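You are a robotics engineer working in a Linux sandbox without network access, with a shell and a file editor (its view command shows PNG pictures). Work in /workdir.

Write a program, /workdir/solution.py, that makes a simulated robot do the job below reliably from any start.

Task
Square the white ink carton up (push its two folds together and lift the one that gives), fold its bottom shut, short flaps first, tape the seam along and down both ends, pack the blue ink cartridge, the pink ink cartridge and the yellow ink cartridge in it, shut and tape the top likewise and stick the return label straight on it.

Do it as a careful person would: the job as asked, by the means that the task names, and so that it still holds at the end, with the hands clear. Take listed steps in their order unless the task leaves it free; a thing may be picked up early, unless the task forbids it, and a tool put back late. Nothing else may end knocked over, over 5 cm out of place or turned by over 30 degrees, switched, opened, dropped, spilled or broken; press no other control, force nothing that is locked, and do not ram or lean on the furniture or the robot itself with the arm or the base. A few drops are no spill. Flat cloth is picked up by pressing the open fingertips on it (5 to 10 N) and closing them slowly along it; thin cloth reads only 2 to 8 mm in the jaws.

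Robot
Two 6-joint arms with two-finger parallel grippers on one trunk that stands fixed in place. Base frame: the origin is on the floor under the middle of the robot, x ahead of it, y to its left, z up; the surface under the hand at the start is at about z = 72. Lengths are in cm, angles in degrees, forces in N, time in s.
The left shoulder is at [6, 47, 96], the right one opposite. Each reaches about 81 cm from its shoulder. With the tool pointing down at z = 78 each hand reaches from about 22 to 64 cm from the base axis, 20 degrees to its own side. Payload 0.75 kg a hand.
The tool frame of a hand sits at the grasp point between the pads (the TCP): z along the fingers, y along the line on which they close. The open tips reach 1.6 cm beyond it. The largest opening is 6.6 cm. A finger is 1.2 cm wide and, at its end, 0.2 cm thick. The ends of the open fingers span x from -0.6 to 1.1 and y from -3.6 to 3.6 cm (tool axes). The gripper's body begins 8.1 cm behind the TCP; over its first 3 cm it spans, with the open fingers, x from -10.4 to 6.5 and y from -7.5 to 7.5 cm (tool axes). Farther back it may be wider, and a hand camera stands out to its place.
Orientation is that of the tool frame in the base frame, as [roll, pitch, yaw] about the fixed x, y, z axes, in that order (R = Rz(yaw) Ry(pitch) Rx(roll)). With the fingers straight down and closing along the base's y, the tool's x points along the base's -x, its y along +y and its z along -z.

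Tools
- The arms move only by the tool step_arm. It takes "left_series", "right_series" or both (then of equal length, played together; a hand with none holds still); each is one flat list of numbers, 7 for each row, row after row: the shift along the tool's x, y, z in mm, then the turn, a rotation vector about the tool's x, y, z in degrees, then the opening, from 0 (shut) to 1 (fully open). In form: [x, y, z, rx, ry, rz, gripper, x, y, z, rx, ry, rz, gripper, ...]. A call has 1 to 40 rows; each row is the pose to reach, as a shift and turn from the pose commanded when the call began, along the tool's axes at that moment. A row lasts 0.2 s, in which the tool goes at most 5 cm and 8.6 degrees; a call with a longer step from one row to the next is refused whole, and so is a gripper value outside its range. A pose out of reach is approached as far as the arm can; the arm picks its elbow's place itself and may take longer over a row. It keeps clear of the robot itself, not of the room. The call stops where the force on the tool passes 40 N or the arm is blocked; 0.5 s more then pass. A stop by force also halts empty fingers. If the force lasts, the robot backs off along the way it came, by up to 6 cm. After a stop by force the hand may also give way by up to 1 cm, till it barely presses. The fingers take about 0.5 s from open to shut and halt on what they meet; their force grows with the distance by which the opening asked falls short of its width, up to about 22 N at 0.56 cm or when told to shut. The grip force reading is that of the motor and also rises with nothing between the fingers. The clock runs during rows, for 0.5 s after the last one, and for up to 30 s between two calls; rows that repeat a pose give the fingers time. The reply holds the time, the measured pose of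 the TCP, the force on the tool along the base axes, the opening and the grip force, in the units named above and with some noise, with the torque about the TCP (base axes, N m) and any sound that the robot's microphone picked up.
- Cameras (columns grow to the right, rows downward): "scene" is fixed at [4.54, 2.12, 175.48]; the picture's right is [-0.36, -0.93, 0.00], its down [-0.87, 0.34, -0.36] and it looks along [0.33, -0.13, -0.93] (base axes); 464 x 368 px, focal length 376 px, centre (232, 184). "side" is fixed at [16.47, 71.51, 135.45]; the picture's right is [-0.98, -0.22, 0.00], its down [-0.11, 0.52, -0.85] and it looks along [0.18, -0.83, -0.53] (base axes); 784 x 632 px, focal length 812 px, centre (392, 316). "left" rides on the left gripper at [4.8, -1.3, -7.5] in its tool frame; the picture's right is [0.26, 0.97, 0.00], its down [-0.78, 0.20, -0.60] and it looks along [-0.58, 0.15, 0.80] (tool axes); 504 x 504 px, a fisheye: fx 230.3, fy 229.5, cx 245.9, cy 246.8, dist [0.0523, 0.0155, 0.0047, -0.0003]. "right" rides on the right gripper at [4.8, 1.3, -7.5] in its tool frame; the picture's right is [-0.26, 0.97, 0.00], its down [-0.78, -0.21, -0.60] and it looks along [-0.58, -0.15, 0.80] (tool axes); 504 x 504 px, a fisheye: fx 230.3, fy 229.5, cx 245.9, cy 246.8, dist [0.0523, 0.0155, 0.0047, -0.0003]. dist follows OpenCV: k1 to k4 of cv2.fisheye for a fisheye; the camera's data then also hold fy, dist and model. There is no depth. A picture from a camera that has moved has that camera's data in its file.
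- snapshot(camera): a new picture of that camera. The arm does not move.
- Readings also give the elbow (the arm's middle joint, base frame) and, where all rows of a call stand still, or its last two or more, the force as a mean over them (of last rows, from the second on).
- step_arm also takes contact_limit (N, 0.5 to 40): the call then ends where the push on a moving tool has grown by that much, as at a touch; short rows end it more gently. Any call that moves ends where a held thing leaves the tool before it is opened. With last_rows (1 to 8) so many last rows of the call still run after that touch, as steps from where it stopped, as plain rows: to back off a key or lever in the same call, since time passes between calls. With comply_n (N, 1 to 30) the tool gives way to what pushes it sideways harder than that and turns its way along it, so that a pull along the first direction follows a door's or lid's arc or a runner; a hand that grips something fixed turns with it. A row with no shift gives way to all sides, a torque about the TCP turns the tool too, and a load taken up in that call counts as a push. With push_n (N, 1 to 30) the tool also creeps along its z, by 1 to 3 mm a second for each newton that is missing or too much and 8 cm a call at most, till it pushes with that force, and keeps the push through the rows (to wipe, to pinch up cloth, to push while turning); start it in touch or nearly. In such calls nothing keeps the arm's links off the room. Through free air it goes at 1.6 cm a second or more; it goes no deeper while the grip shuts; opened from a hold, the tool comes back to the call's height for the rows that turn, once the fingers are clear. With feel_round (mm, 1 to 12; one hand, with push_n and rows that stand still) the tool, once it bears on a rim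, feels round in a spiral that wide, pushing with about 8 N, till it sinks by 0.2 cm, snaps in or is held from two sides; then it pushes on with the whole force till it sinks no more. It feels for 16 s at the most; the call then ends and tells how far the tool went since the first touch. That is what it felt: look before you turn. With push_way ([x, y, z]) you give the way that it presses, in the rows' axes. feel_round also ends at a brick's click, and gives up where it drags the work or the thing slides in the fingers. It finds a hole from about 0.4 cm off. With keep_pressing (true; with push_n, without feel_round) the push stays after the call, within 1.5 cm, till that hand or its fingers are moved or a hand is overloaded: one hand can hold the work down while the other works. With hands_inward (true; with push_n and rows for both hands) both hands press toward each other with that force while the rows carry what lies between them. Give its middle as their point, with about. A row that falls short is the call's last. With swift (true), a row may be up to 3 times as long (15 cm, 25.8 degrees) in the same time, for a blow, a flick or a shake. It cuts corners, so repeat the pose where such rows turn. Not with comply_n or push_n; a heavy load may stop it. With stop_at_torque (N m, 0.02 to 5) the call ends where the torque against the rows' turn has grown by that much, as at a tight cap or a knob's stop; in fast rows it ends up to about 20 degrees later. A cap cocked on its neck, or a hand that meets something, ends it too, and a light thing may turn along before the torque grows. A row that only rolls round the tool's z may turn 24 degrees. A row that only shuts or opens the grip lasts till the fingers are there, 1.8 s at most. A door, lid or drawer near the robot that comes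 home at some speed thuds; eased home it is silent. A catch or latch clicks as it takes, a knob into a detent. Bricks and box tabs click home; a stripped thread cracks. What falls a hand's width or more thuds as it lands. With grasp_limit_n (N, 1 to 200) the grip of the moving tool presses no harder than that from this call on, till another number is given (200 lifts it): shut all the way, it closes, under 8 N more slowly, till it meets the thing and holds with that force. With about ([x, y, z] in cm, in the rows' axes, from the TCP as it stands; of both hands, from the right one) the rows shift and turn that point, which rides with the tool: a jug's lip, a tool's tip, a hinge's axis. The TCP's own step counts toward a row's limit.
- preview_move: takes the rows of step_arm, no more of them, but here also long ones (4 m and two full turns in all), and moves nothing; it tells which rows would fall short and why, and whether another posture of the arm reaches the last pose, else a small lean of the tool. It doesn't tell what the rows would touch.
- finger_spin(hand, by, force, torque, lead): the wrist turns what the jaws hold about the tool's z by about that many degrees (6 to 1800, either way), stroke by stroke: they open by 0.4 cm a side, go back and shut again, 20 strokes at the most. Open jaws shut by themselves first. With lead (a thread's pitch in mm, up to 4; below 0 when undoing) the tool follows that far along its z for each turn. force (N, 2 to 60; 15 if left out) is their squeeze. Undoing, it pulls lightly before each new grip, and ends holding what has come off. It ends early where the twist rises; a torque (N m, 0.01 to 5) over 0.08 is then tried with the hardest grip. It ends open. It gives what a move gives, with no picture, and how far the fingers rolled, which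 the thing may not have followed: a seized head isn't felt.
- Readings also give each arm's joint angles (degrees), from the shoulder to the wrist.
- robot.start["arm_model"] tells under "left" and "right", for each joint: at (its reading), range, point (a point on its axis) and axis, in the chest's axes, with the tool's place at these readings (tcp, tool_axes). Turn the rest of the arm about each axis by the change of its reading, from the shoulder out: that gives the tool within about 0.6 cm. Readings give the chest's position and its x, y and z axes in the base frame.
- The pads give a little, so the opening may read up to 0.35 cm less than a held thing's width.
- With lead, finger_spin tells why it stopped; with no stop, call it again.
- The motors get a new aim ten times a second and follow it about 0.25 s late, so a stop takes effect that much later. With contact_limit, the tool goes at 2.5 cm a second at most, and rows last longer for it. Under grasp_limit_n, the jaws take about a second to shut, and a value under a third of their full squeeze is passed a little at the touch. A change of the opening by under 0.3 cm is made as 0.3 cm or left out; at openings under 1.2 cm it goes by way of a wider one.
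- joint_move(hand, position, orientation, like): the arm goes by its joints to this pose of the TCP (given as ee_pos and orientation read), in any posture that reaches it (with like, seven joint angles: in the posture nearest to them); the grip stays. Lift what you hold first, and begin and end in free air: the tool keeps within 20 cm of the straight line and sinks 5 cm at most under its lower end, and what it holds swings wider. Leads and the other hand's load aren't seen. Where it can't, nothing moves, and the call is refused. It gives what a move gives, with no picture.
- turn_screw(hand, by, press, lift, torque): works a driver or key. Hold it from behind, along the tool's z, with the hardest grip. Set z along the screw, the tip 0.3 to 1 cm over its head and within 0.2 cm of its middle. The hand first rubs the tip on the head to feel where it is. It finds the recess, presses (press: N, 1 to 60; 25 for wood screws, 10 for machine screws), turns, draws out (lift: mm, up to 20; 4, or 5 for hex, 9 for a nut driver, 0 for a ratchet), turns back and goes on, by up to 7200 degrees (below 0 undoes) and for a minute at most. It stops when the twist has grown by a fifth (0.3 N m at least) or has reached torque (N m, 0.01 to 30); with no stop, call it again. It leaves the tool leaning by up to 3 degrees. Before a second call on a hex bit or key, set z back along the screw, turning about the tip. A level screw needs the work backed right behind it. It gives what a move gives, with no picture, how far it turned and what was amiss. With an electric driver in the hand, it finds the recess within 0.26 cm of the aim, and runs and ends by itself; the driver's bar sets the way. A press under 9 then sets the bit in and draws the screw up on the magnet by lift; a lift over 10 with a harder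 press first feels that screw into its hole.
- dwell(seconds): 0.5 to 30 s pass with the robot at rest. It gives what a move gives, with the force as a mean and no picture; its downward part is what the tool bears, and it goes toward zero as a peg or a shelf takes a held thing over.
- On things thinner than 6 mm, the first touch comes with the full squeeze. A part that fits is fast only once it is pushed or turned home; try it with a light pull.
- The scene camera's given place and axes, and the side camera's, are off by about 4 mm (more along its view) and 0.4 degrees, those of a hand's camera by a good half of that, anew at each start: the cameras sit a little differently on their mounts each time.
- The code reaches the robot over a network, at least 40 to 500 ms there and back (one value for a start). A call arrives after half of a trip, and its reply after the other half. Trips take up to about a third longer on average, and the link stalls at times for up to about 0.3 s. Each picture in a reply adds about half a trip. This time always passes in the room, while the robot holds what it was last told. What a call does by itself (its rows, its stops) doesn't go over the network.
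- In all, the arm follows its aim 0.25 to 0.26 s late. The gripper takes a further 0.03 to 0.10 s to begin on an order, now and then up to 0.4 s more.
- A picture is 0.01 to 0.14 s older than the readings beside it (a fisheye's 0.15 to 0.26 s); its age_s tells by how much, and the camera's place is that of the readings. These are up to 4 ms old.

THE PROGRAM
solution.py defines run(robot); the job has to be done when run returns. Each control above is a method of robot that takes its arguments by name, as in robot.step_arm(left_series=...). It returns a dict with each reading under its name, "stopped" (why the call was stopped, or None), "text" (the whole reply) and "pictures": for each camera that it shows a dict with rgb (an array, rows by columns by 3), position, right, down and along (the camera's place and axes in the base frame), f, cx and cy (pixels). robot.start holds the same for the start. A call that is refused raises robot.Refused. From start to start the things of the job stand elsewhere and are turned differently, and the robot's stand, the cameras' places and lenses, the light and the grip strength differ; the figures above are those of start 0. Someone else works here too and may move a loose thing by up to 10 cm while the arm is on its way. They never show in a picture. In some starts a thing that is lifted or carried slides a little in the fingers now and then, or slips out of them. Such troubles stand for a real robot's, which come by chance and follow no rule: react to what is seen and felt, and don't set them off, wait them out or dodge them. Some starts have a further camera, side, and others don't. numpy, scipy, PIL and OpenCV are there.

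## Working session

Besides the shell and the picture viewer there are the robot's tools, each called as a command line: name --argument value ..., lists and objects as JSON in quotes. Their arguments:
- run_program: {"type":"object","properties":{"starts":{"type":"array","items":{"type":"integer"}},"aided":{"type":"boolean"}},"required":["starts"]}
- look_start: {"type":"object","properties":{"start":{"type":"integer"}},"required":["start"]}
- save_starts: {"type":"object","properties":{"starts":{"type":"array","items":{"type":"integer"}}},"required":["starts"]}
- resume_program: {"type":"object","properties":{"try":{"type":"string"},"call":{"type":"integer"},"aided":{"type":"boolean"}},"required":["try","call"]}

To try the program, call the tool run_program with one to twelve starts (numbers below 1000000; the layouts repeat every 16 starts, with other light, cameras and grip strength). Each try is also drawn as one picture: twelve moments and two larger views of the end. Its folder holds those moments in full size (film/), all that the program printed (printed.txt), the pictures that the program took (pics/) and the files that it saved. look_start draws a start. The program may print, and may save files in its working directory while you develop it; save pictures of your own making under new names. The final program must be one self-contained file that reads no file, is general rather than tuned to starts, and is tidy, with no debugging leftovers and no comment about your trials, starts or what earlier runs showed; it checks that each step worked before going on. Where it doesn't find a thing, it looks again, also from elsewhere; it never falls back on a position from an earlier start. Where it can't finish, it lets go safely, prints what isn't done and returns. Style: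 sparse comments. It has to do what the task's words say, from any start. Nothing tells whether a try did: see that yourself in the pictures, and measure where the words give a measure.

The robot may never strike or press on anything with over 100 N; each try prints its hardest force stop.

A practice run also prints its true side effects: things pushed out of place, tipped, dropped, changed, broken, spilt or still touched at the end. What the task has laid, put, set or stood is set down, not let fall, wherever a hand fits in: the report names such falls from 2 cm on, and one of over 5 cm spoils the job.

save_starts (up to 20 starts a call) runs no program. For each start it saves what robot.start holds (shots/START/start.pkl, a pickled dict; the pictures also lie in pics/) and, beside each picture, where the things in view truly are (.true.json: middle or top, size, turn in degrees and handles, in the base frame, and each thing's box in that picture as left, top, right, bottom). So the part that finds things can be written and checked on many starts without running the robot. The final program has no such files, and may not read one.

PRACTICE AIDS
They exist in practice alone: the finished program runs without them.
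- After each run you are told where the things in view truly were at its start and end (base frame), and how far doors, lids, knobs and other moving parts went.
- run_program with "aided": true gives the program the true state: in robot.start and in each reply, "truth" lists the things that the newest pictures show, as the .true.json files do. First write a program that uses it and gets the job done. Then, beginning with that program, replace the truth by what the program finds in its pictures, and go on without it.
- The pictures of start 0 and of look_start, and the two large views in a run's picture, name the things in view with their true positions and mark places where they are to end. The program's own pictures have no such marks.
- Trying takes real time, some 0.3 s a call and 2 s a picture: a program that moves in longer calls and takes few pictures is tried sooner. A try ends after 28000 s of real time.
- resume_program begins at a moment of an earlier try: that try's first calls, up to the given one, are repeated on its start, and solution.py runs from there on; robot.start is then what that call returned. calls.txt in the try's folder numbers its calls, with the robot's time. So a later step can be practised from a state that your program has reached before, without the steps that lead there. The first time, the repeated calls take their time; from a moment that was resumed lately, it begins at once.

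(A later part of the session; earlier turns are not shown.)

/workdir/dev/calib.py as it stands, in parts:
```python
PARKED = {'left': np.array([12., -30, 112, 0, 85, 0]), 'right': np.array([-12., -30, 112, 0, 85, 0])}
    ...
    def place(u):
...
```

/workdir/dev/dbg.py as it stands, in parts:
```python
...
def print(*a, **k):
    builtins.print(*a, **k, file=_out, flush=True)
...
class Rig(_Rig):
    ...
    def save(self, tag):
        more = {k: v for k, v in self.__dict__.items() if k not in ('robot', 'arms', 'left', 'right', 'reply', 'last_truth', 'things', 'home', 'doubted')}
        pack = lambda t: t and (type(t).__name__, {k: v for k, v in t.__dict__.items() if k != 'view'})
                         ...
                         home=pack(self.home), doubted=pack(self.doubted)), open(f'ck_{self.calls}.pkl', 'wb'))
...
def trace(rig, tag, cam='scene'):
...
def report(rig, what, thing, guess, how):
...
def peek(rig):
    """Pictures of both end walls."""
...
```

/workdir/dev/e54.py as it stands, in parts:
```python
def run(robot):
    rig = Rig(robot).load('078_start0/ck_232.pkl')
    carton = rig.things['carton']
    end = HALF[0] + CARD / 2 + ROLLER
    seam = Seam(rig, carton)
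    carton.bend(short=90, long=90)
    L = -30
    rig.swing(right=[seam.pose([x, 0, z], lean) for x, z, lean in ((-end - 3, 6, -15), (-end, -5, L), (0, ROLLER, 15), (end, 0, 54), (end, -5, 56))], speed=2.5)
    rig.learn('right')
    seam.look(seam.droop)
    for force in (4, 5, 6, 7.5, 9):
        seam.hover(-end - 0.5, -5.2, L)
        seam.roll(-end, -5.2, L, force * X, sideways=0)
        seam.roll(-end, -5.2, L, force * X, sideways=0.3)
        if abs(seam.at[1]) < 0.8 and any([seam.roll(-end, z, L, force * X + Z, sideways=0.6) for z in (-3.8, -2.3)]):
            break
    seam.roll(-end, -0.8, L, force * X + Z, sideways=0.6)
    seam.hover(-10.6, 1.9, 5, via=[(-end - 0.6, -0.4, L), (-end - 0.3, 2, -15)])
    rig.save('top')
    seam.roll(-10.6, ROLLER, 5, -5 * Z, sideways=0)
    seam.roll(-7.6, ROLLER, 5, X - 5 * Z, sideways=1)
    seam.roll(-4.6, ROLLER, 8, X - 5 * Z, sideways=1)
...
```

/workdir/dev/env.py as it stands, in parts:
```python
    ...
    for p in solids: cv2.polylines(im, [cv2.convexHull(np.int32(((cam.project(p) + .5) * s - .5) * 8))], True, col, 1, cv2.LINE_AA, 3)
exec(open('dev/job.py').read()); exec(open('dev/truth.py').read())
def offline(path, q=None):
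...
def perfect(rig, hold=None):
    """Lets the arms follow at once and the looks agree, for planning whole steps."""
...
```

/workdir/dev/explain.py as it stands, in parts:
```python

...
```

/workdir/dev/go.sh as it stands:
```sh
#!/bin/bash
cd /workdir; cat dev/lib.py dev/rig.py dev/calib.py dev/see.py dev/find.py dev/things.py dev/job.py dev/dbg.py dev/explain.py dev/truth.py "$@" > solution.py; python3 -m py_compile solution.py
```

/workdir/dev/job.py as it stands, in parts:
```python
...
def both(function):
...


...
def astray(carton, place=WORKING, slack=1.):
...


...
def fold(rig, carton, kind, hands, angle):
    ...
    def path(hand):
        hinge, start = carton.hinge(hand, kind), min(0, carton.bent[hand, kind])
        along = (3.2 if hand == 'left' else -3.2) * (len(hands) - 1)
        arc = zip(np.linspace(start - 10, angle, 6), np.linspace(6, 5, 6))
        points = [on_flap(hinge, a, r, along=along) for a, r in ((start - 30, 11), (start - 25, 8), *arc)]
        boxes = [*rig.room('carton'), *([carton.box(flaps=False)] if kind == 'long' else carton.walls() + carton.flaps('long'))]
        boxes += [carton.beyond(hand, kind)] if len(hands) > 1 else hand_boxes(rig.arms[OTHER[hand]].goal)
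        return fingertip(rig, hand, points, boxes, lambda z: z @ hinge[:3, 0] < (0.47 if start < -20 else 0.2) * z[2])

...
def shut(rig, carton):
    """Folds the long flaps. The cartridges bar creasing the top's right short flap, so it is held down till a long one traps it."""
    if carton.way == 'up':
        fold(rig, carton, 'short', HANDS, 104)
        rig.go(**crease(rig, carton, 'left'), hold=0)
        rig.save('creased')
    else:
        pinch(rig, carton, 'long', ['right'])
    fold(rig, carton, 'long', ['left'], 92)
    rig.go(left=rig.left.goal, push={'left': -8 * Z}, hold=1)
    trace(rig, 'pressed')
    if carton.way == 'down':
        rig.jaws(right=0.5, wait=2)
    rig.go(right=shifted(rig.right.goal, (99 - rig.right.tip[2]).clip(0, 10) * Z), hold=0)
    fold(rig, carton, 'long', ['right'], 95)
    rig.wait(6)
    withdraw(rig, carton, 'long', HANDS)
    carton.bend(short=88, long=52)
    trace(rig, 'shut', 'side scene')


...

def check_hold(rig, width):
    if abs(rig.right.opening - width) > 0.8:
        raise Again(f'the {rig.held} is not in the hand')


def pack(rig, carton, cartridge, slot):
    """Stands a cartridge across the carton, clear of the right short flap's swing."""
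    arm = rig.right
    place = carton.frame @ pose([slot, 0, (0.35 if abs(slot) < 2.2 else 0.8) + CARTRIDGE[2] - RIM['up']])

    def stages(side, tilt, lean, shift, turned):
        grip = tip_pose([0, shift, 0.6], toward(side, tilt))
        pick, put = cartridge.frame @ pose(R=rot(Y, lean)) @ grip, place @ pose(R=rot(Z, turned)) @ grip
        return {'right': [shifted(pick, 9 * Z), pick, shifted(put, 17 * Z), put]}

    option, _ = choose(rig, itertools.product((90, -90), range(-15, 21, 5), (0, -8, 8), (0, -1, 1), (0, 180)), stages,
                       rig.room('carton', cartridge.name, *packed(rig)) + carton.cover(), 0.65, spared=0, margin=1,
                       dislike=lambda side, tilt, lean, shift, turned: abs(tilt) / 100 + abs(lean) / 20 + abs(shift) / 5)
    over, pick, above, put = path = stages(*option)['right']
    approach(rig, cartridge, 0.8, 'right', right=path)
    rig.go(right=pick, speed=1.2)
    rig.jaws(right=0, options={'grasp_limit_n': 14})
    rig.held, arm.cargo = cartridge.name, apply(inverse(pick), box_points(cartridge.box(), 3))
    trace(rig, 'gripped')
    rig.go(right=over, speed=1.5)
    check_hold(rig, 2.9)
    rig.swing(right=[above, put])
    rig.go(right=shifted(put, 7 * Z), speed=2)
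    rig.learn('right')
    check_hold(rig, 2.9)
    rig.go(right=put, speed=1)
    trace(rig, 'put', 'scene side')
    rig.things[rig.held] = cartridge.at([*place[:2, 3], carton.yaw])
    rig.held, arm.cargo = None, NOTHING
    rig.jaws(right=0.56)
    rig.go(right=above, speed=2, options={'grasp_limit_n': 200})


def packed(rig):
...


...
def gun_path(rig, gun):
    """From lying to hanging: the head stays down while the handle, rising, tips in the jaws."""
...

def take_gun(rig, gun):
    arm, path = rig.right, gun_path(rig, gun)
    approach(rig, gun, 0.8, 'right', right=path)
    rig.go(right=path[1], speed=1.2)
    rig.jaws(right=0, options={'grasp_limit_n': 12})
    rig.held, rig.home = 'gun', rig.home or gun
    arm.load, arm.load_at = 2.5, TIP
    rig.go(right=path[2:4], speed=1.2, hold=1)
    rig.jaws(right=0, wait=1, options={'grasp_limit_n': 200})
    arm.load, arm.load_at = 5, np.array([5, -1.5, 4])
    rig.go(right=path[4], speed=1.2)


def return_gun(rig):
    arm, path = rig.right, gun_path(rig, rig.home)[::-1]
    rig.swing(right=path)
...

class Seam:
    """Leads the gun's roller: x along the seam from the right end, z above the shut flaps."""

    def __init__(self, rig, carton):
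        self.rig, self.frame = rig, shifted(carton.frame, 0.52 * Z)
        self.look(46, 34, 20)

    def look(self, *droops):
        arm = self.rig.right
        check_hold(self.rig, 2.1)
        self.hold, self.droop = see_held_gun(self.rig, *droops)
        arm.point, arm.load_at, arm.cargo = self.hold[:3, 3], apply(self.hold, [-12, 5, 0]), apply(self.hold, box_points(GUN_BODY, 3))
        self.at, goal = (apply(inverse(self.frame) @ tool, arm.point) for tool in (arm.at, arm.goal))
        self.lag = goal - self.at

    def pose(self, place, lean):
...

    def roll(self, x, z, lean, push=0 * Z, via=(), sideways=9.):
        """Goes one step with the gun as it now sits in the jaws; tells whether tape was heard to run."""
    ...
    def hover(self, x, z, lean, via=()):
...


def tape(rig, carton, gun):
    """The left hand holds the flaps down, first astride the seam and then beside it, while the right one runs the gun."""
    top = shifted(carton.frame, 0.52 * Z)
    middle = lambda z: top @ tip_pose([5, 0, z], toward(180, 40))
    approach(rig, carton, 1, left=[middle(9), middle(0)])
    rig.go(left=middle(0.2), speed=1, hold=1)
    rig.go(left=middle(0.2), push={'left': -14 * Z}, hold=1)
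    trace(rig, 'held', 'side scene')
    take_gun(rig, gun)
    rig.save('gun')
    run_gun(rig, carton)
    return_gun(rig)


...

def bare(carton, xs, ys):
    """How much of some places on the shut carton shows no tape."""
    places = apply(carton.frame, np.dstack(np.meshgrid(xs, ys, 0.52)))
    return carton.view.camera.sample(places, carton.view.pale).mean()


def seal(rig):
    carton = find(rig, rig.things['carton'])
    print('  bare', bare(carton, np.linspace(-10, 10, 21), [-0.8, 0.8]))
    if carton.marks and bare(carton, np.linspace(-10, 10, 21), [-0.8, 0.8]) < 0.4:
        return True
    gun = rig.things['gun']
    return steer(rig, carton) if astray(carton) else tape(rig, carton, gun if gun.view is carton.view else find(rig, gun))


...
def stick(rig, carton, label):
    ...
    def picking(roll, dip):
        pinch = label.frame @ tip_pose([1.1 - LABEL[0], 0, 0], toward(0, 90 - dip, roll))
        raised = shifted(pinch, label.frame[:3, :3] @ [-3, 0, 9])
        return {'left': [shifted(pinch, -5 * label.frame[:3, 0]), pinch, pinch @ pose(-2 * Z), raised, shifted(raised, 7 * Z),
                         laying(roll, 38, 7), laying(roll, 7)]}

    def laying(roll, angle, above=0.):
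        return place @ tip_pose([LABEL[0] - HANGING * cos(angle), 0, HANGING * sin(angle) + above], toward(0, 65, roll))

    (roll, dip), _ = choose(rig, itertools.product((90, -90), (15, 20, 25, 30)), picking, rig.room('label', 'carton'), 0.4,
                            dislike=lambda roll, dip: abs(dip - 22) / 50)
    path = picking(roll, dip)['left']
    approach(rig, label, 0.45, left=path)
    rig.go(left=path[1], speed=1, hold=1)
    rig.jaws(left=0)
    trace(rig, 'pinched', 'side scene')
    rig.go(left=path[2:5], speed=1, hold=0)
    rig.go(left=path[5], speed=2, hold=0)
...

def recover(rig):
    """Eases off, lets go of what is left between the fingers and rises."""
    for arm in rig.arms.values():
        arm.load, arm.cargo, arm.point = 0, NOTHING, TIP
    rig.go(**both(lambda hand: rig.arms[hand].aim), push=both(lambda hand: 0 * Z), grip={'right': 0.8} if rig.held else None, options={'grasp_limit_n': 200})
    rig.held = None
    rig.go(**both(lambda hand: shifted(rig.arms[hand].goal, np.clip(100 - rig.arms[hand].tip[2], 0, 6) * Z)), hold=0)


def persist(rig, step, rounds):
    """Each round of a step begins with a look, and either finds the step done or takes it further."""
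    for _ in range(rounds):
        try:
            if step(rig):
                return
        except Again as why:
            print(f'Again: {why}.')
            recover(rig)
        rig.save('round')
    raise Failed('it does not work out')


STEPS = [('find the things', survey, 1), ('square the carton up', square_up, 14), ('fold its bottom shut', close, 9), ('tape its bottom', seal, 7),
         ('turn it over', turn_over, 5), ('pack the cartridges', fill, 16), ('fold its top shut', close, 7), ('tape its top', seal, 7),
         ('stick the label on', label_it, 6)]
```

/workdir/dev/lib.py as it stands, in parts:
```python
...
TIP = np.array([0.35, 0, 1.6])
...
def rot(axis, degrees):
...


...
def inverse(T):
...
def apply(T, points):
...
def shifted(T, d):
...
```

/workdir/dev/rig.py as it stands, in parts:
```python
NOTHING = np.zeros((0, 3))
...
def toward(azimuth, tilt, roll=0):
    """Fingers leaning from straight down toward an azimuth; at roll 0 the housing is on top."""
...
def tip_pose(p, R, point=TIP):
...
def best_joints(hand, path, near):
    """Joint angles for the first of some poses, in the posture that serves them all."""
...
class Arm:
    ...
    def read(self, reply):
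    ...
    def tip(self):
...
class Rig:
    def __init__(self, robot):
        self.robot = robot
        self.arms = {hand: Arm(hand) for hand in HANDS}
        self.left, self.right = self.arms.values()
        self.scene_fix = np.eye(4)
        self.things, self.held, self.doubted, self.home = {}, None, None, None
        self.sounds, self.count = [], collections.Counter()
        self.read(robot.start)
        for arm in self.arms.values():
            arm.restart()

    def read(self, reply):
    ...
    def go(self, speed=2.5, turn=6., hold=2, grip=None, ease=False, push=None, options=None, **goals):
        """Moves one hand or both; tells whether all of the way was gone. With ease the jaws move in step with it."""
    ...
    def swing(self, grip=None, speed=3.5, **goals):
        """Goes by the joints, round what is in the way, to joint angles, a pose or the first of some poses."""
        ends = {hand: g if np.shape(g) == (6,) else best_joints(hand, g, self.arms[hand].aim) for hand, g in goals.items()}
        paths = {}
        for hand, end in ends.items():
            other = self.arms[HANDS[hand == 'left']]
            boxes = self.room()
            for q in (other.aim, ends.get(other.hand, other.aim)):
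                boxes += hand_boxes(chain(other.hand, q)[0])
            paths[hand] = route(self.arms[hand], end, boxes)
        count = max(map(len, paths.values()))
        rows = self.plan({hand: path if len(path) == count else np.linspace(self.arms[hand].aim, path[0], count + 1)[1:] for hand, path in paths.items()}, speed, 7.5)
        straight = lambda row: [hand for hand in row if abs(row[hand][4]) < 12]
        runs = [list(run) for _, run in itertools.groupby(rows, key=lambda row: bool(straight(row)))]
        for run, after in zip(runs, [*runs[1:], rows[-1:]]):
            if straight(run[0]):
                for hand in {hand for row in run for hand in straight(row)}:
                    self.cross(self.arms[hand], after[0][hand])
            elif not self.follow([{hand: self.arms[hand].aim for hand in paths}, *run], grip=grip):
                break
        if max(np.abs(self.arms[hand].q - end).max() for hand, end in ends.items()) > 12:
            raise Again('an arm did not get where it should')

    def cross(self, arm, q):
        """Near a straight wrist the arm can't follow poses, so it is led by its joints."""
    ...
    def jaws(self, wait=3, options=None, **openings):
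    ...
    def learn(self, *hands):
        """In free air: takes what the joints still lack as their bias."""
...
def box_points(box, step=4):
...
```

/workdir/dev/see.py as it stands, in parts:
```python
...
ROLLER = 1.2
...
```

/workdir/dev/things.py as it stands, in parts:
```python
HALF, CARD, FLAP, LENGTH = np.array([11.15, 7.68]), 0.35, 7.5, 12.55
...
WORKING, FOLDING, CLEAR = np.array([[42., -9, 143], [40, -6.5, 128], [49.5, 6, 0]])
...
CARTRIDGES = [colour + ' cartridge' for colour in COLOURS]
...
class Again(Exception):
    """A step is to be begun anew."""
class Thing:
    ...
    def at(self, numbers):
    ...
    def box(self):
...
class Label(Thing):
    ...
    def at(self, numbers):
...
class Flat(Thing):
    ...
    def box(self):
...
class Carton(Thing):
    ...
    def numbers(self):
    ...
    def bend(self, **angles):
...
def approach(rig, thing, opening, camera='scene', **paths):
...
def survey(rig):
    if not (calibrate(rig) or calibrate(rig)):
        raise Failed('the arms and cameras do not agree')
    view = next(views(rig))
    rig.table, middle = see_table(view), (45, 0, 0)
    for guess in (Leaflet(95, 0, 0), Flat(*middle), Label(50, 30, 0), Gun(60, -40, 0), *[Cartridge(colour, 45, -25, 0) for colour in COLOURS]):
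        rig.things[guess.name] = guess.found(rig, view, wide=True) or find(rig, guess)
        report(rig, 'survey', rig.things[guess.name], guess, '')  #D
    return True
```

View /tmp/a.png

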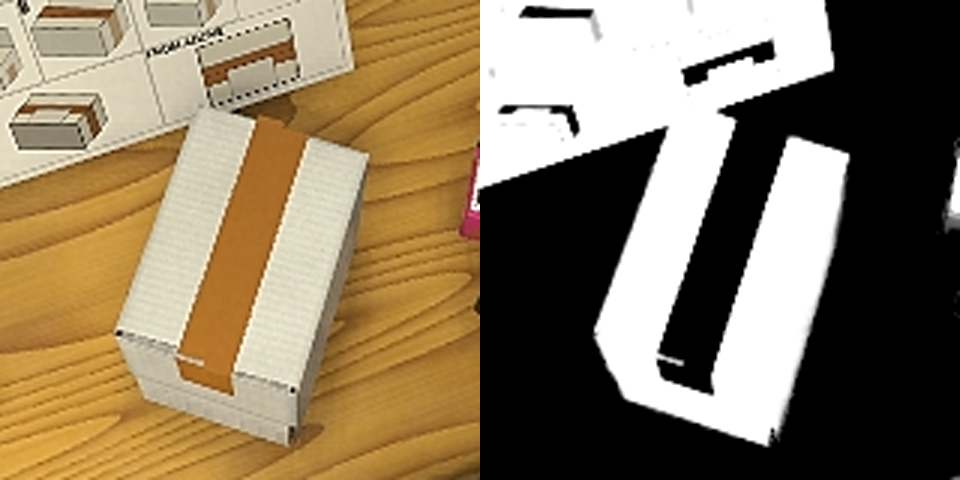

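```bash
cd /workdir; cp dev/job.py dev/job_081.py; python3 - <<'E'
import re
s = open('dev/job.py').read()

# long flaps
s = s.replace("""        arc = zip(np.linspace(start - 10, angle, 6), np.linspace(6, 5, 6))""", """        arc = zip(np.linspace(start - 10, angle, 6), np.linspace(6, 5 + 0.6 * (kind == 'long'), 6))""")
s = s.replace("""    rig.go(left=rig.left.goal, push={'left': -8 * Z}, hold=1)
    trace(rig, 'pressed')""", """    rig.go(left=rig.left.goal, push={'left': -15 * Z}, hold=1)
    trace(rig, 'pressed')""")

# packing
s = s.replace("clear of the right short flap's swing", "clear of the left short flap's swing")
s = s.replace("""    rig.held, arm.cargo = cartridge.name, apply(inverse(pick), box_points(cartridge.box(), 3))
""", """    rig.held, rig.way_back, arm.cargo = cartridge.name, [over, pick, over], apply(inverse(pick), box_points(cartridge.box(), 3))
""")
s = s.replace("""    rig.things[rig.held] = cartridge.at([*place[:2, 3], carton.yaw])
    rig.held, arm.cargo = None, NOTHING
    rig.jaws(right=0.56)
    rig.go(right=above, speed=2, options={'grasp_limit_n': 200})
""", """    rig.things[rig.held] = cartridge.at([*place[:2, 3], carton.yaw])
    release(rig, 0.56)
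    rig.go(right=above, speed=2)
""")
s = s.replace("""def check_hold(rig, width):
    if abs(rig.right.opening - width) > 0.8:
        raise Again(f'the {rig.held} is not in the hand')
""", """def release(rig, opening):
    arm = rig.right
    rig.held, arm.load, arm.cargo, arm.point = None, 0, NOTHING, TIP
    rig.jaws(right=opening, options={'grasp_limit_n': 200})


def check_hold(rig, width):
    if abs(rig.right.opening - width) > 0.9:
        lost = rig.held
        release(rig, 0.8)
        raise Again(f'the {lost} is not in the hand')


def put_back(rig):
    \"\"\"Lays what the right hand holds where it belongs.\"\"\"
    rig.swing(right=rig.way_back)
    rig.go(right=rig.way_back[1:-1], speed=1)
    release(rig, 0.8)
    rig.go(right=rig.way_back[-1], speed=2, hold=1)
""")

a, b = s.index('def take_gun'), s.index('class Seam')
s = s[:a] + '''def take_gun(rig, gun):
    arm, path = rig.right, gun_path(rig, gun)
    approach(rig, gun, 0.8, 'right', right=path)
    rig.go(right=path[1], speed=1.2)
    rig.jaws(right=0, options={'grasp_limit_n': 12})
    rig.held, rig.way_back = 'gun', gun_path(rig, rig.home)[::-1]
    check_hold(rig, 2.2)
    arm.load, arm.load_at = 2.5, TIP
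    rig.go(right=path[2:4], speed=1.2, hold=1)
    rig.jaws(right=0, wait=1, options={'grasp_limit_n': 200})
    arm.load, arm.load_at = 5, np.array([5, -1.5, 4])
    rig.go(right=path[4], speed=1.2)


''' + s[b:]
s = s.replace("check_hold(self.rig, 2.1)", "check_hold(self.rig, 2.2)")

a, b = s.index('def tape(rig'), s.index('def bare(')
s = s[:a].rstrip('\n') + '''

    def lay(self, places, way, force):
        """Rolls through some places, pressing one way; where no tape is heard to run, it goes back and presses harder."""
        places, k, heard = np.array(places), 0, 0
        for more in (0, 1.2, 2.4, 3.6):
            self.roll(*places[k], (force + more) * way, sideways=0)
            for k in range(k + 1, len(places)):
                if self.roll(*places[k], (force + more) * way + np.cross(way, Y), sideways=0.6 + 0.4 * abs(way[2])):
                    heard = k
                elif np.abs(places[k] - places[heard])[:2].max() > 4:
                    break
            else:
                return
            k = heard
            self.hover(*places[k] - 0.7 * way[[0, 2, 1]])
        raise Again('the tape does not run')


def tape(rig, carton, gun):
    """The left hand holds the flaps down, first astride the seam and then beside it, while the right one runs the gun."""
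    top, end = shifted(carton.frame, 0.52 * Z), HALF[0] + CARD / 2 + ROLLER
    astride = lambda z: top @ tip_pose([5, 0, z], toward(180, 40))
    beside = lambda z: top @ tip_pose([4, -5.6, z], toward(123, 40, -90))
    along = [(x, ROLLER, np.interp(x, [-7, 10], [5, 28])) for x in np.linspace(-10.6, 10.4, 8)]
    down = np.linspace(-1, -5.3, 4)
    approach(rig, carton, 1, left=[astride(9), astride(0)])
    rig.go(left=astride(0.2), speed=1, hold=1)
    rig.go(left=astride(0.2), push={'left': -14 * Z}, hold=1)
    trace(rig, 'held', 'side scene')
    take_gun(rig, gun)
    rig.save('gun')
    seam = Seam(rig, top)
    rig.swing(right=[seam.pose([x, 0, z], lean) for x, z, lean in ((-end - 3, 6, -15), (-end, -5, -30), along[3], (end, -5, 54))], speed=2.5)
    rig.learn('right')
    seam.look(seam.droop)
    seam.hover(-end - 0.6, down[-1], -30)
    seam.lay([(-end, z, -30) for z in down[::-1]], X, 5)
    trace(rig, 'leg', 'side scene')
    seam.hover(along[0][0], 1.9, 5, via=[(-end - 0.6, -0.4, -30), (-end - 0.3, 2, -15)])
    seam.lay(along[:3], -Z, 6.5)
    carton.bend(short=90, long=90)
    rig.go(left=astride(4), push={'left': 0 * Z}, hold=0)
    rig.go(left=[beside(3), beside(0.2)], grip={'left': 0}, ease=True, speed=1.5, hold=1)
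    rig.go(left=beside(0.2), push={'left': -14 * Z}, hold=1)
    rig.save('beside')
    seam.lay(along[2:], -Z, 6.5)
    seam.hover(end + 0.7, down[0], 54, via=[(10.8, 1.9, 32), (end + 0.6, 1, 54)])
    seam.lay([(end, z, 54) for z in down], -X, 5)
    trace(rig, 'leg', 'side scene')
    for lean in (46, 38, 30, 22):
        seam.roll(end, seam.at[2], lean, -4 * X, sideways=0)
        if rig.heard('snap'):
            break
    rig.go(right=[seam.pose([end + 3, 0, -5], 40), seam.pose([end + 3.5, 0, 6], 40)], push={'right': 0 * Z}, speed=1.5, hold=1)
    rig.go(left=beside(9), push={'left': 0 * Z}, hold=1)
    trace(rig, 'taped', 'side scene')
    rig.count['strips', carton.way] += 1
    put_back(rig)
    rig.things['gun'] = rig.home


''' + s[b:]
s = s.replace("""    def __init__(self, rig, carton):
        self.rig, self.frame = rig, shifted(carton.frame, 0.52 * Z)
""", """    def __init__(self, rig, frame):
        self.rig, self.frame = rig, frame
""")
s = s.replace("if carton.marks and bare(", "if rig.count['strips', carton.way] and bare(")

a, b = s.index('def recover'), s.index('def persist')
s = s[:a] + '''def recover(rig):
    """Eases off, rises and puts back what is in the hand."""
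    rig.go(**both(lambda hand: rig.arms[hand].aim), push=both(lambda hand: 0 * Z))
    if rig.held:
        rig.go(right=shifted(rig.right.goal, np.clip(100 - apply(rig.right.at, rig.right.point)[2], 0, 14) * Z), speed=1.5)
        put_back(rig)
    rig.jaws(**both(lambda hand: max(rig.arms[hand].grip, 0.3)), wait=2)
    rig.go(**both(lambda hand: shifted(rig.arms[hand].goal, np.clip(100 - rig.arms[hand].tip[2], 0, 6) * Z)), hold=0)


''' + s[b:]
s = s.replace("""            print(f'Again: {why}.')
            recover(rig)
""", """            print(f'Again: {why}.')
            with contextlib.suppress(Again):
                recover(rig)
""")
s += '''

def run(robot):
    rig, left_to_do = Rig(robot), list(STEPS)
    try:
        while left_to_do:
            persist(rig, *left_to_do[0][1:])
            left_to_do.pop(0)
    except (Failed, robot.Refused) as why:
        print(f'Stopped, since {why}. Not done: ' + '; '.join(name for name, _, _ in left_to_do) + '.')
        with contextlib.suppress(Again, robot.Refused):
            recover(rig)
            rig.swing(**PARKED)
'''
open('dev/job.py', 'w').write(s)

t = open('dev/things.py').read()
t = t.replace("""        report(rig, 'survey', rig.things[guess.name], guess, '')  #D
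    return True""", """        report(rig, 'survey', rig.things[guess.name], guess, '')  #D
    rig.home = rig.things['gun']
    return True""")
open('dev/things.py', 'w').write(t)

r = open('dev/rig.py').read()
r = r.replace("self.things, self.held, self.doubted, self.home = {}, None, None, None", "self.things, self.held, self.way_back, self.doubted, self.home = {}, None, None, None, None")
open('dev/rig.py', 'w').write(r)
E
head -20 dev/lib.py; grep -n "blocked" -B12 -A6 runs/078_start9/out.txt | cut -c1-200 | head -40
```

```text
import collections
import itertools
import math
import re

import cv2
import numpy as np
from scipy.optimize import least_squares
from scipy.spatial.transform import Rotation

HANDS = ('left', 'right')
X, Y, Z = np.eye(3)
TABLE = 72.
TIP = np.array([0.35, 0, 1.6])


def unit(v):
    v = np.asarray(v, float)
    return v / np.linalg.norm(v)

102-  choose steer [-1.  1. 40.  0.] 0.6
103-confirm q0.92 carton 38.6,-6.7,128.1,88.2,89,52,94,53 err -0.7,0.2,0.1,0.3,1,3,1,4 | off 0.0,0.0,-0.0 scene
104-193steered l 38.2,1.9,86.8 lag -0.1,0.1,0.1 F 2,-1,0 | r 45.9,-20.2,86.8 lag -0.0,0.2,0.1 F 0,-1,0 |  C=[37.6, -15.1, 84.7]/-37/90 bb=49 bt=1 fb=50 ft=1 lb=89 LW=87 rb=94
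105-ck round 194 t 479 real 704
106-find q0.92 carton 41.8,-9.0,143.4,86.5,81,60,94,52 err -0.4,-0.1,0.4,-3.5,nan,nan,nan,3 | off -0.2,-0.0,0.4 
107-  bare 0.87742096
108-confirm q0.90 carton 41.8,-8.9,142.4,88.5,81,51,94,57 err -0.7,0.3,-0.6,1.1,-8,2,1,7 | off 0.0,0.2,-1.0 scene
109-200held l 38.1,-6.2,90.4 lag -0.3,0.2,-0.3 F 3,-2,12 | r 29.9,-52.4,107.6 lag -0.0,0.4,0.4 F 1,-0,-0 |  C=[37.6, -15.1, 84.7]/-37/90 bb=88 bt=1 fb=87 ft=1 lb=90 LW=87 rb=94
110-  choose gun_path [10  0] 4.4 | r strain 3.4 q [   0.   39.   32.   -0.   55. -167.]..[   1.   49.   75.    0.   99. -167.] spare 1.0
111-confirm q0.79 gun 76.1,-50.5,357.1 err -0.4,0.3,0.1 | off -0.1,0.2,-0.0 right
112-hold [-19.06  -0.15 -48.73   0.59  -0.46   0.16] 2.18
113-ck gun 208 t 520 real 777
114:  !! 210 ['stopped in row 7 (right hand): the arm was blocked; the commanded pose is now the measured one']
115-Again: an arm did not get where it should.
116-ck round 212 t 528 real 788
117-find q0.96 carton 43.9,-11.2,142.0,109.9,90,90,90,90 err 1.7,-2.2,-1.0,19.9,nan,nan,nan,nan | off 2.1,-2.2,-1.4 
118-  bare 0.8091792
119-  choose steer [-1.  1. 60.  0.] 0.7
120-confirm q0.95 carton 42.6,-9.9,140.5,97.0,90,90,90,90 err 0.1,-0.6,-2.5,9.6,-0,37,-4,nan | off -1.3,1.3,-1.5 scene
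```

```bash
cd /workdir; python3 - <<'E'
s = open('dev/job.py').read()
a, b = s.index('def recover'), s.index('def persist')
s = s[:a] + '''def recover(rig):
    """Puts back what is in the hand, eases off and rises."""
    if rig.held:
        rise = np.clip(100 - apply(rig.right.at, rig.right.point)[2], 0, 14)
        rig.go(right=rig.right.aim, push={'right': 0 * Z}, hold=0)
        rig.go(right=shifted(rig.right.goal, rise * Z), speed=1.5)
        put_back(rig)
    rig.go(**both(lambda hand: rig.arms[hand].aim), push=both(lambda hand: 0 * Z), grip=both(lambda hand: max(rig.arms[hand].grip, 0.3)))
    rig.go(**both(lambda hand: shifted(rig.arms[hand].goal, np.clip(100 - rig.arms[hand].tip[2], 0, 6) * Z)), hold=0)


''' + s[b:]
open('dev/job.py', 'w').write(s)
r = open('dev/rig.py').read()
r = r.replace("""        ends = {hand: g if np.shape(g) == (6,) else best_joints(hand, g, self.arms[hand].aim) for hand, g in goals.items()}
        paths = {}
""", """        ends = {hand: g if np.shape(g) == (6,) else best_joints(hand, g, self.arms[hand].aim) for hand, g in goals.items()}
        for part in (1, 0.5, 0.3):
            self.travel(ends, grip, part * speed)
            if max(np.abs(self.arms[hand].q - end).max() for hand, end in ends.items()) < 12:
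                return
        raise Again('an arm did not get where it should')

    def travel(self, ends, grip, speed):
        paths = {}
""")
r = r.replace("""                break
        if max(np.abs(self.arms[hand].q - end).max() for hand, end in ends.items()) > 12:
            raise Again('an arm did not get where it should')
""", """                return
""")
open('dev/rig.py', 'w').write(r)
l = open('dev/lib.py').read()
open('dev/lib.py', 'w').write(l.replace("import collections\n", "import collections\nimport contextlib\n"))
E
cat > /tmp/t3.py <<'E'
exec(open('/workdir/dev/env.py').read())
for ck in ('078_start0/ck_211.pkl', '078_start9/ck_194.pkl'):
    rig = perfect(offline(ck))
    rig.home = rig.things['gun']; rig.way_back = None
    rig.sounds = []
    rig.heard = lambda s: 1
    def see_held_gun(rig, *d):
        return pose([0.35, 0, 0.5], rot(Y, -45) @ rot(X, 180)) @ pose([18.7, -3.25, 1.45]), 45
    def T(name, f, *a):
        t = time.time(); r = rig.rows
        f(rig, *a); print('==', name, '%.1fs' % (time.time() - t), rig.rows - r, 'rows', rig.things['carton'].numbers.round())
    C = lambda: rig.things['carton']
    rig.things['carton'] = C().at(WORKING)
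    T('tape', tape, C(), rig.things['gun']); rig.swing(**PARKED)
    T('flip', flip, C()); rig.swing(**PARKED)
    if astray(C(), FOLDING): T('steer', steer, C(), FOLDING); rig.swing(**PARKED)
    T('splay', splay, C(), 'long'); rig.swing(**PARKED)
    T('splay', splay, C(), 'short'); rig.swing(**PARKED)
    for k, n in enumerate(sorted(CARTRIDGES, key=lambda n: rig.things[n].numbers[0])):
        T('pack', pack, C(), rig.things[n], -6 + 4 * k); rig.swing(**PARKED)
    print(packed(rig))
    for n in CARTRIDGES: rig.things.pop(n)
    T('shut', shut, C()); rig.swing(**PARKED)
    T('steer', steer, C()); rig.swing(**PARKED)
    T('tape', tape, C(), rig.things['gun']); rig.swing(**PARKED)
    T('stick', stick, C(), rig.things['label']); rig.swing(**PARKED)
E
python3 /tmp/t3.py 2>&1 | cut -c1-200 | head -100
```

```text
  choose gun_path [-10   0] 2.3
  choose gun_path [-10   0] 2.0
== tape 1.1s 570 rows [ 42.  -9. 143.  88.  90.  90.  90.  90.]
  choose flip [ 55  43  -7  -1 100] 2.3
== flip 0.6s 118 rows [43. -7. 65. 92.  0.  0.  0.  0.]
  choose steer [  1.    0.6  50.  -20. ] 8.0 | l strain 0.8 | r strain 1.2
  cross left
== steer 0.4s 67 rows [ 40.  -6. 103.  92.   0.   0.   0.   0.]
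  cross left
  choose fingertip [285  31 270] 20.9 | l strain 10.6 q [-50.  42.  11. -19.  48. -59.]..[-42.  64.  60. -15.  80. -51.] spare -1.1 9@0 -1.9
  choose fingertip [30 31 60] 0.9
== splay 1.5s 62 rows [ 40.  -6. 103.  92.   0. -38.   0. -38.]
  choose fingertip [285  13 300] 0.3
  choose fingertip [330   0   0] 0.2
== splay 0.4s 60 rows [ 40.  -6. 103.  92. -45. -38. -45. -38.]
  choose pack [-90   5   0   1   0] 1.8
== pack 0.6s 119 rows [ 40.  -6. 103.  92. -45. -38. -45. -38.]
  choose pack [ 90  10   0   1 180] 0.6
== pack 0.3s 126 rows [ 40.  -6. 103.  92. -45. -38. -45. -38.]
  choose pack [-90  10   0  -1   0] 0.8
== pack 0.1s 116 rows [ 40.  -6. 103.  92. -45. -38. -45. -38.]
['blue cartridge', 'pink cartridge', 'yellow cartridge']
  choose fingertip [270  31 270] 0.4
  choose fingertip [120  31 120] 0.3
  choose crease [-90   8   0] 0.5
  choose fingertip [255  60 150] 25.7 | l strain 23.8 q [ -40.   52.   11.  -74.   55. -128.]..[ -29.   79.   68.  -59.   78. -100.] spare -3.6 6@7 0.3
  !! limits left [ -60.43   36.07   11.23  -59.13   67.05 -127.65] [-28.91  78.09  62.88  17.88  78.33 -78.89]
  !! limits left [ -36.18   55.36   11.23  -65.04   62.96 -128.25] [ -28.91   78.53   53.01  -58.99   78.33 -113.46]
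  choose fingertip [ 75  50 120] 6.7 | r strain 0.6 chest@0 -0.8 6@7 0.6
== shut 1.2s 226 rows [ 40.  -6. 103.  92.  88.  52.  88.  52.]
  choose steer [-1.  1. 50.  0.] 1.4
  cross right
== steer 0.4s 64 rows [ 42.  -9. 143.  92.  88.  52.  88.  52.]
  cross right
  choose gun_path [-10   0] 2.3
  choose gun_path [-10   0] 2.0
== tape 1.0s 567 rows [ 42.  -9. 143.  92.  90.  90.  90.  90.]
  choose stick [90 30] 5.6 | l strain 0.4 chest@0 -0.6
  choose stick [10  0] 1.0
== stick 0.1s 262 rows [ 42.  -9. 143.  92.  90.  90.  90.  90.]
  choose gun_path [10 10] 2.4
  choose gun_path [10 10] 2.2
== tape 1.4s 542 rows [ 42.  -9. 143.  88.  90.  90.  90.  90.]
  choose flip [ 55  43  -4   1 100] 2.1
  cross right
  cross left
== flip 0.5s 143 rows [43. -4. 65. 92.  0.  0.  0.  0.]
  cross right
  cross left
  choose steer [  1.    0.6  50.  -20. ] 7.6 | l strain 0.8 | r strain 0.9
  cross left
== steer 0.4s 65 rows [ 40.  -6. 100.  92.   0.   0.   0.   0.]
  cross left
  choose fingertip [285  31 240] 25.9 | l strain 14.0 q [-50.  43.  11. -18.  48. -89.]..[-42.  69.  59. -15.  79. -83.] spare -1.6 9@0 -2.3
  choose fingertip [15 22 60] 1.3
== splay 1.8s 62 rows [ 40.  -6. 100.  92.   0. -38.   0. -38.]
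  choose fingertip [285  13 300] 0.3
  choose fingertip [90 13 60] 0.2
== splay 0.4s 60 rows [ 40.  -6. 100.  92. -45. -38. -45. -38.]
  choose pack [ 90   5   0  -1 180] 1.8
== pack 0.5s 125 rows [ 40.  -6. 100.  92. -45. -38. -45. -38.]
  choose pack [-90  10   0  -1   0] 0.7
== pack 0.3s 123 rows [ 40.  -6. 100.  92. -45. -38. -45. -38.]
  choose pack [-90  10   8  -1   0] 1.6
== pack 0.1s 124 rows [ 40.  -6. 100.  92. -45. -38. -45. -38.]
['blue cartridge', 'pink cartridge', 'yellow cartridge']
  choose fingertip [270  31 270] 0.4
  choose fingertip [120  31 120] 0.3
  choose crease [-90  16   0] 0.4
  choose fingertip [255  60 180] 27.7 | l strain 26.4 q [ -40.   52.   11.  -73.   55. -100.]..[-30.  79.  67. -59.  78. -71.] spare -4.4 6@7 0.5
  !! limits left [-62.73  34.29  11.23 -59.07  64.9  -97.93] [-29.52  78.14  68.12  26.35  77.79 -81.48]
  !! limits left [-36.37  56.69  11.23 -64.49  63.33 -99.68] [-29.52  78.57  50.45 -58.62  77.79 -84.79]
  choose fingertip [ 75  50 120] 8.3 | r strain 0.6 chest@0 -1.0 6@7 0.2
== shut 1.3s 225 rows [ 40.  -6. 100.  92.  88.  52.  88.  52.]
  choose steer [-1.  1. 50.  0.] 1.4
  cross right
== steer 0.4s 65 rows [ 42.  -9. 143.  92.  88.  52.  88.  52.]
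  cross right
  choose gun_path [10 10] 2.4
  choose gun_path [10 10] 2.2
== tape 1.6s 559 rows [ 42.  -9. 143.  92.  90.  90.  90.  90.]
  choose stick [90 25] 0.7
  choose stick [10  0] 1.0
== stick 0.1s 258 rows [ 42.  -9. 143.  92.  90.  90.  90.  90.]
```

```bash
cd /workdir; sed -i "s/itertools.product((90, -90), (15, 20, 25, 30)), picking/itertools.product((90, -90), (15, 20, 25, 30, 35)), picking/; s/shifted(pinch, -5 \* label.frame\[:3, 0\])/shifted(pinch, -4 * label.frame[:3, 0])/" dev/job.py; sed -i "s/    if astray(C(), FOLDING): T('steer'/    while astray(C(), FOLDING): T('steer'/" /tmp/t3.py; python3 /tmp/t3.py 2>&1 | cut -c1-200 | grep -vE "cross|gun_path" | head -70
```

```text
== tape 1.1s 570 rows [ 42.  -9. 143.  88.  90.  90.  90.  90.]
  choose flip [ 55  43  -7  -1 100] 2.3
== flip 0.6s 118 rows [43. -7. 65. 92.  0.  0.  0.  0.]
  choose steer [  1.    0.6  50.  -20. ] 8.0 | l strain 0.8 | r strain 1.2
== steer 0.4s 67 rows [ 40.  -6. 103.  92.   0.   0.   0.   0.]
  choose steer [-1.  1. 40. 20.] 1.4
== steer 0.4s 57 rows [ 40.  -6. 128.  92.   0.   0.   0.   0.]
  choose fingertip [270  31 240] 1.2
  choose fingertip [ 15  31 270] 0.4
== splay 1.1s 61 rows [ 40.  -6. 128.  92.   0. -38.   0. -38.]
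  choose fingertip [315  13  60] 0.3
  choose fingertip [90 13 60] 0.2
== splay 0.4s 60 rows [ 40.  -6. 128.  92. -45. -38. -45. -38.]
  choose pack [-90   5   0   1   0] 1.9
== pack 0.2s 121 rows [ 40.  -6. 128.  92. -45. -38. -45. -38.]
  choose pack [ 90  10   0   1 180] 0.7
== pack 0.6s 132 rows [ 40.  -6. 128.  92. -45. -38. -45. -38.]
  choose pack [-90  10   0  -1   0] 0.7
== pack 0.2s 117 rows [ 40.  -6. 128.  92. -45. -38. -45. -38.]
['blue cartridge', 'pink cartridge', 'yellow cartridge']
  choose fingertip [255  40   0] 0.6
  choose fingertip [120  31 120] 0.5
  choose crease [90  8  0] 0.4
  choose fingertip [270  40   0] 0.7
  choose fingertip [ 90  40 180] 0.7
== shut 1.1s 224 rows [ 40.  -6. 128.  92.  88.  52.  88.  52.]
  choose steer [-1.  1. 40.  0.] 0.8
== steer 0.4s 46 rows [ 42.  -9. 143.  92.  88.  52.  88.  52.]
== tape 1.0s 567 rows [ 42.  -9. 143.  92.  90.  90.  90.  90.]
  choose stick [90 35] 0.8
  choose stick [10  0] 1.0
== stick 0.1s 260 rows [ 42.  -9. 143.  92.  90.  90.  90.  90.]
== tape 1.4s 542 rows [ 42.  -9. 143.  88.  90.  90.  90.  90.]
  choose flip [ 55  43  -4   1 100] 2.1
== flip 0.6s 143 rows [43. -4. 65. 92.  0.  0.  0.  0.]
  choose steer [  1.    0.6  50.  -20. ] 7.6 | l strain 0.8 | r strain 0.9
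== steer 0.4s 65 rows [ 40.  -6. 100.  92.   0.   0.   0.   0.]
  choose steer [-1.  1. 50. 20.] 1.2
== steer 0.4s 61 rows [ 40.  -6. 128.  92.   0.   0.   0.   0.]
  choose fingertip [270  31 240] 1.2
  choose fingertip [ 15  31 270] 0.4
== splay 1.1s 61 rows [ 40.  -6. 128.  92.   0. -38.   0. -38.]
  choose fingertip [315  13  60] 0.3
  choose fingertip [90 13 60] 0.2
== splay 0.4s 61 rows [ 40.  -6. 128.  92. -45. -38. -45. -38.]
  choose pack [ 90   5   0  -1 180] 1.9
== pack 0.7s 131 rows [ 40.  -6. 128.  92. -45. -38. -45. -38.]
  choose pack [-90  10   0  -1   0] 0.7
== pack 0.4s 127 rows [ 40.  -6. 128.  92. -45. -38. -45. -38.]
  choose pack [-90  10   8  -1   0] 1.6
== pack 0.1s 121 rows [ 40.  -6. 128.  92. -45. -38. -45. -38.]
['blue cartridge', 'pink cartridge', 'yellow cartridge']
  choose fingertip [255  40   0] 0.6
  choose fingertip [120  31 120] 0.5
  choose crease [90  8  0] 0.4
  choose fingertip [270  40   0] 0.7
  choose fingertip [ 90  40 180] 0.7
== shut 1.1s 224 rows [ 40.  -6. 128.  92.  88.  52.  88.  52.]
  choose steer [-1.  1. 50.  0.] 0.7
== steer 0.4s 47 rows [ 42.  -9. 143.  92.  88.  52.  88.  52.]
== tape 1.6s 559 rows [ 42.  -9. 143.  92.  90.  90.  90.  90.]
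  choose stick [90 25] 0.7
  choose stick [10  0] 1.0
== stick 0.1s 257 rows [ 42.  -9. 143.  92.  90.  90.  90.  90.]
```

```bash
cd /workdir; cat > dev/e55.py <<'E'
def run(robot):
    for k, n in ((1, 9), (2, 6), (3, 4), (4, 3), (5, 10), (6, 4), (7, 4), (8, 3)):
        STEPS[k] = (*STEPS[k][:2], n)
    rig = Rig(robot)
    rig.has_side = 'side' in robot.start['pictures']
    for k, (name, step, rounds) in enumerate(STEPS):
        print('####', k, name)
        try: persist(rig, step, rounds)
        except Failed as why: return print('FAILED', why)
        if k in (3, 7): peek(rig)
        rig.save('after %d' % k)
E
bash dev/go.sh dev/e55.py
```

```text
(no output)
```

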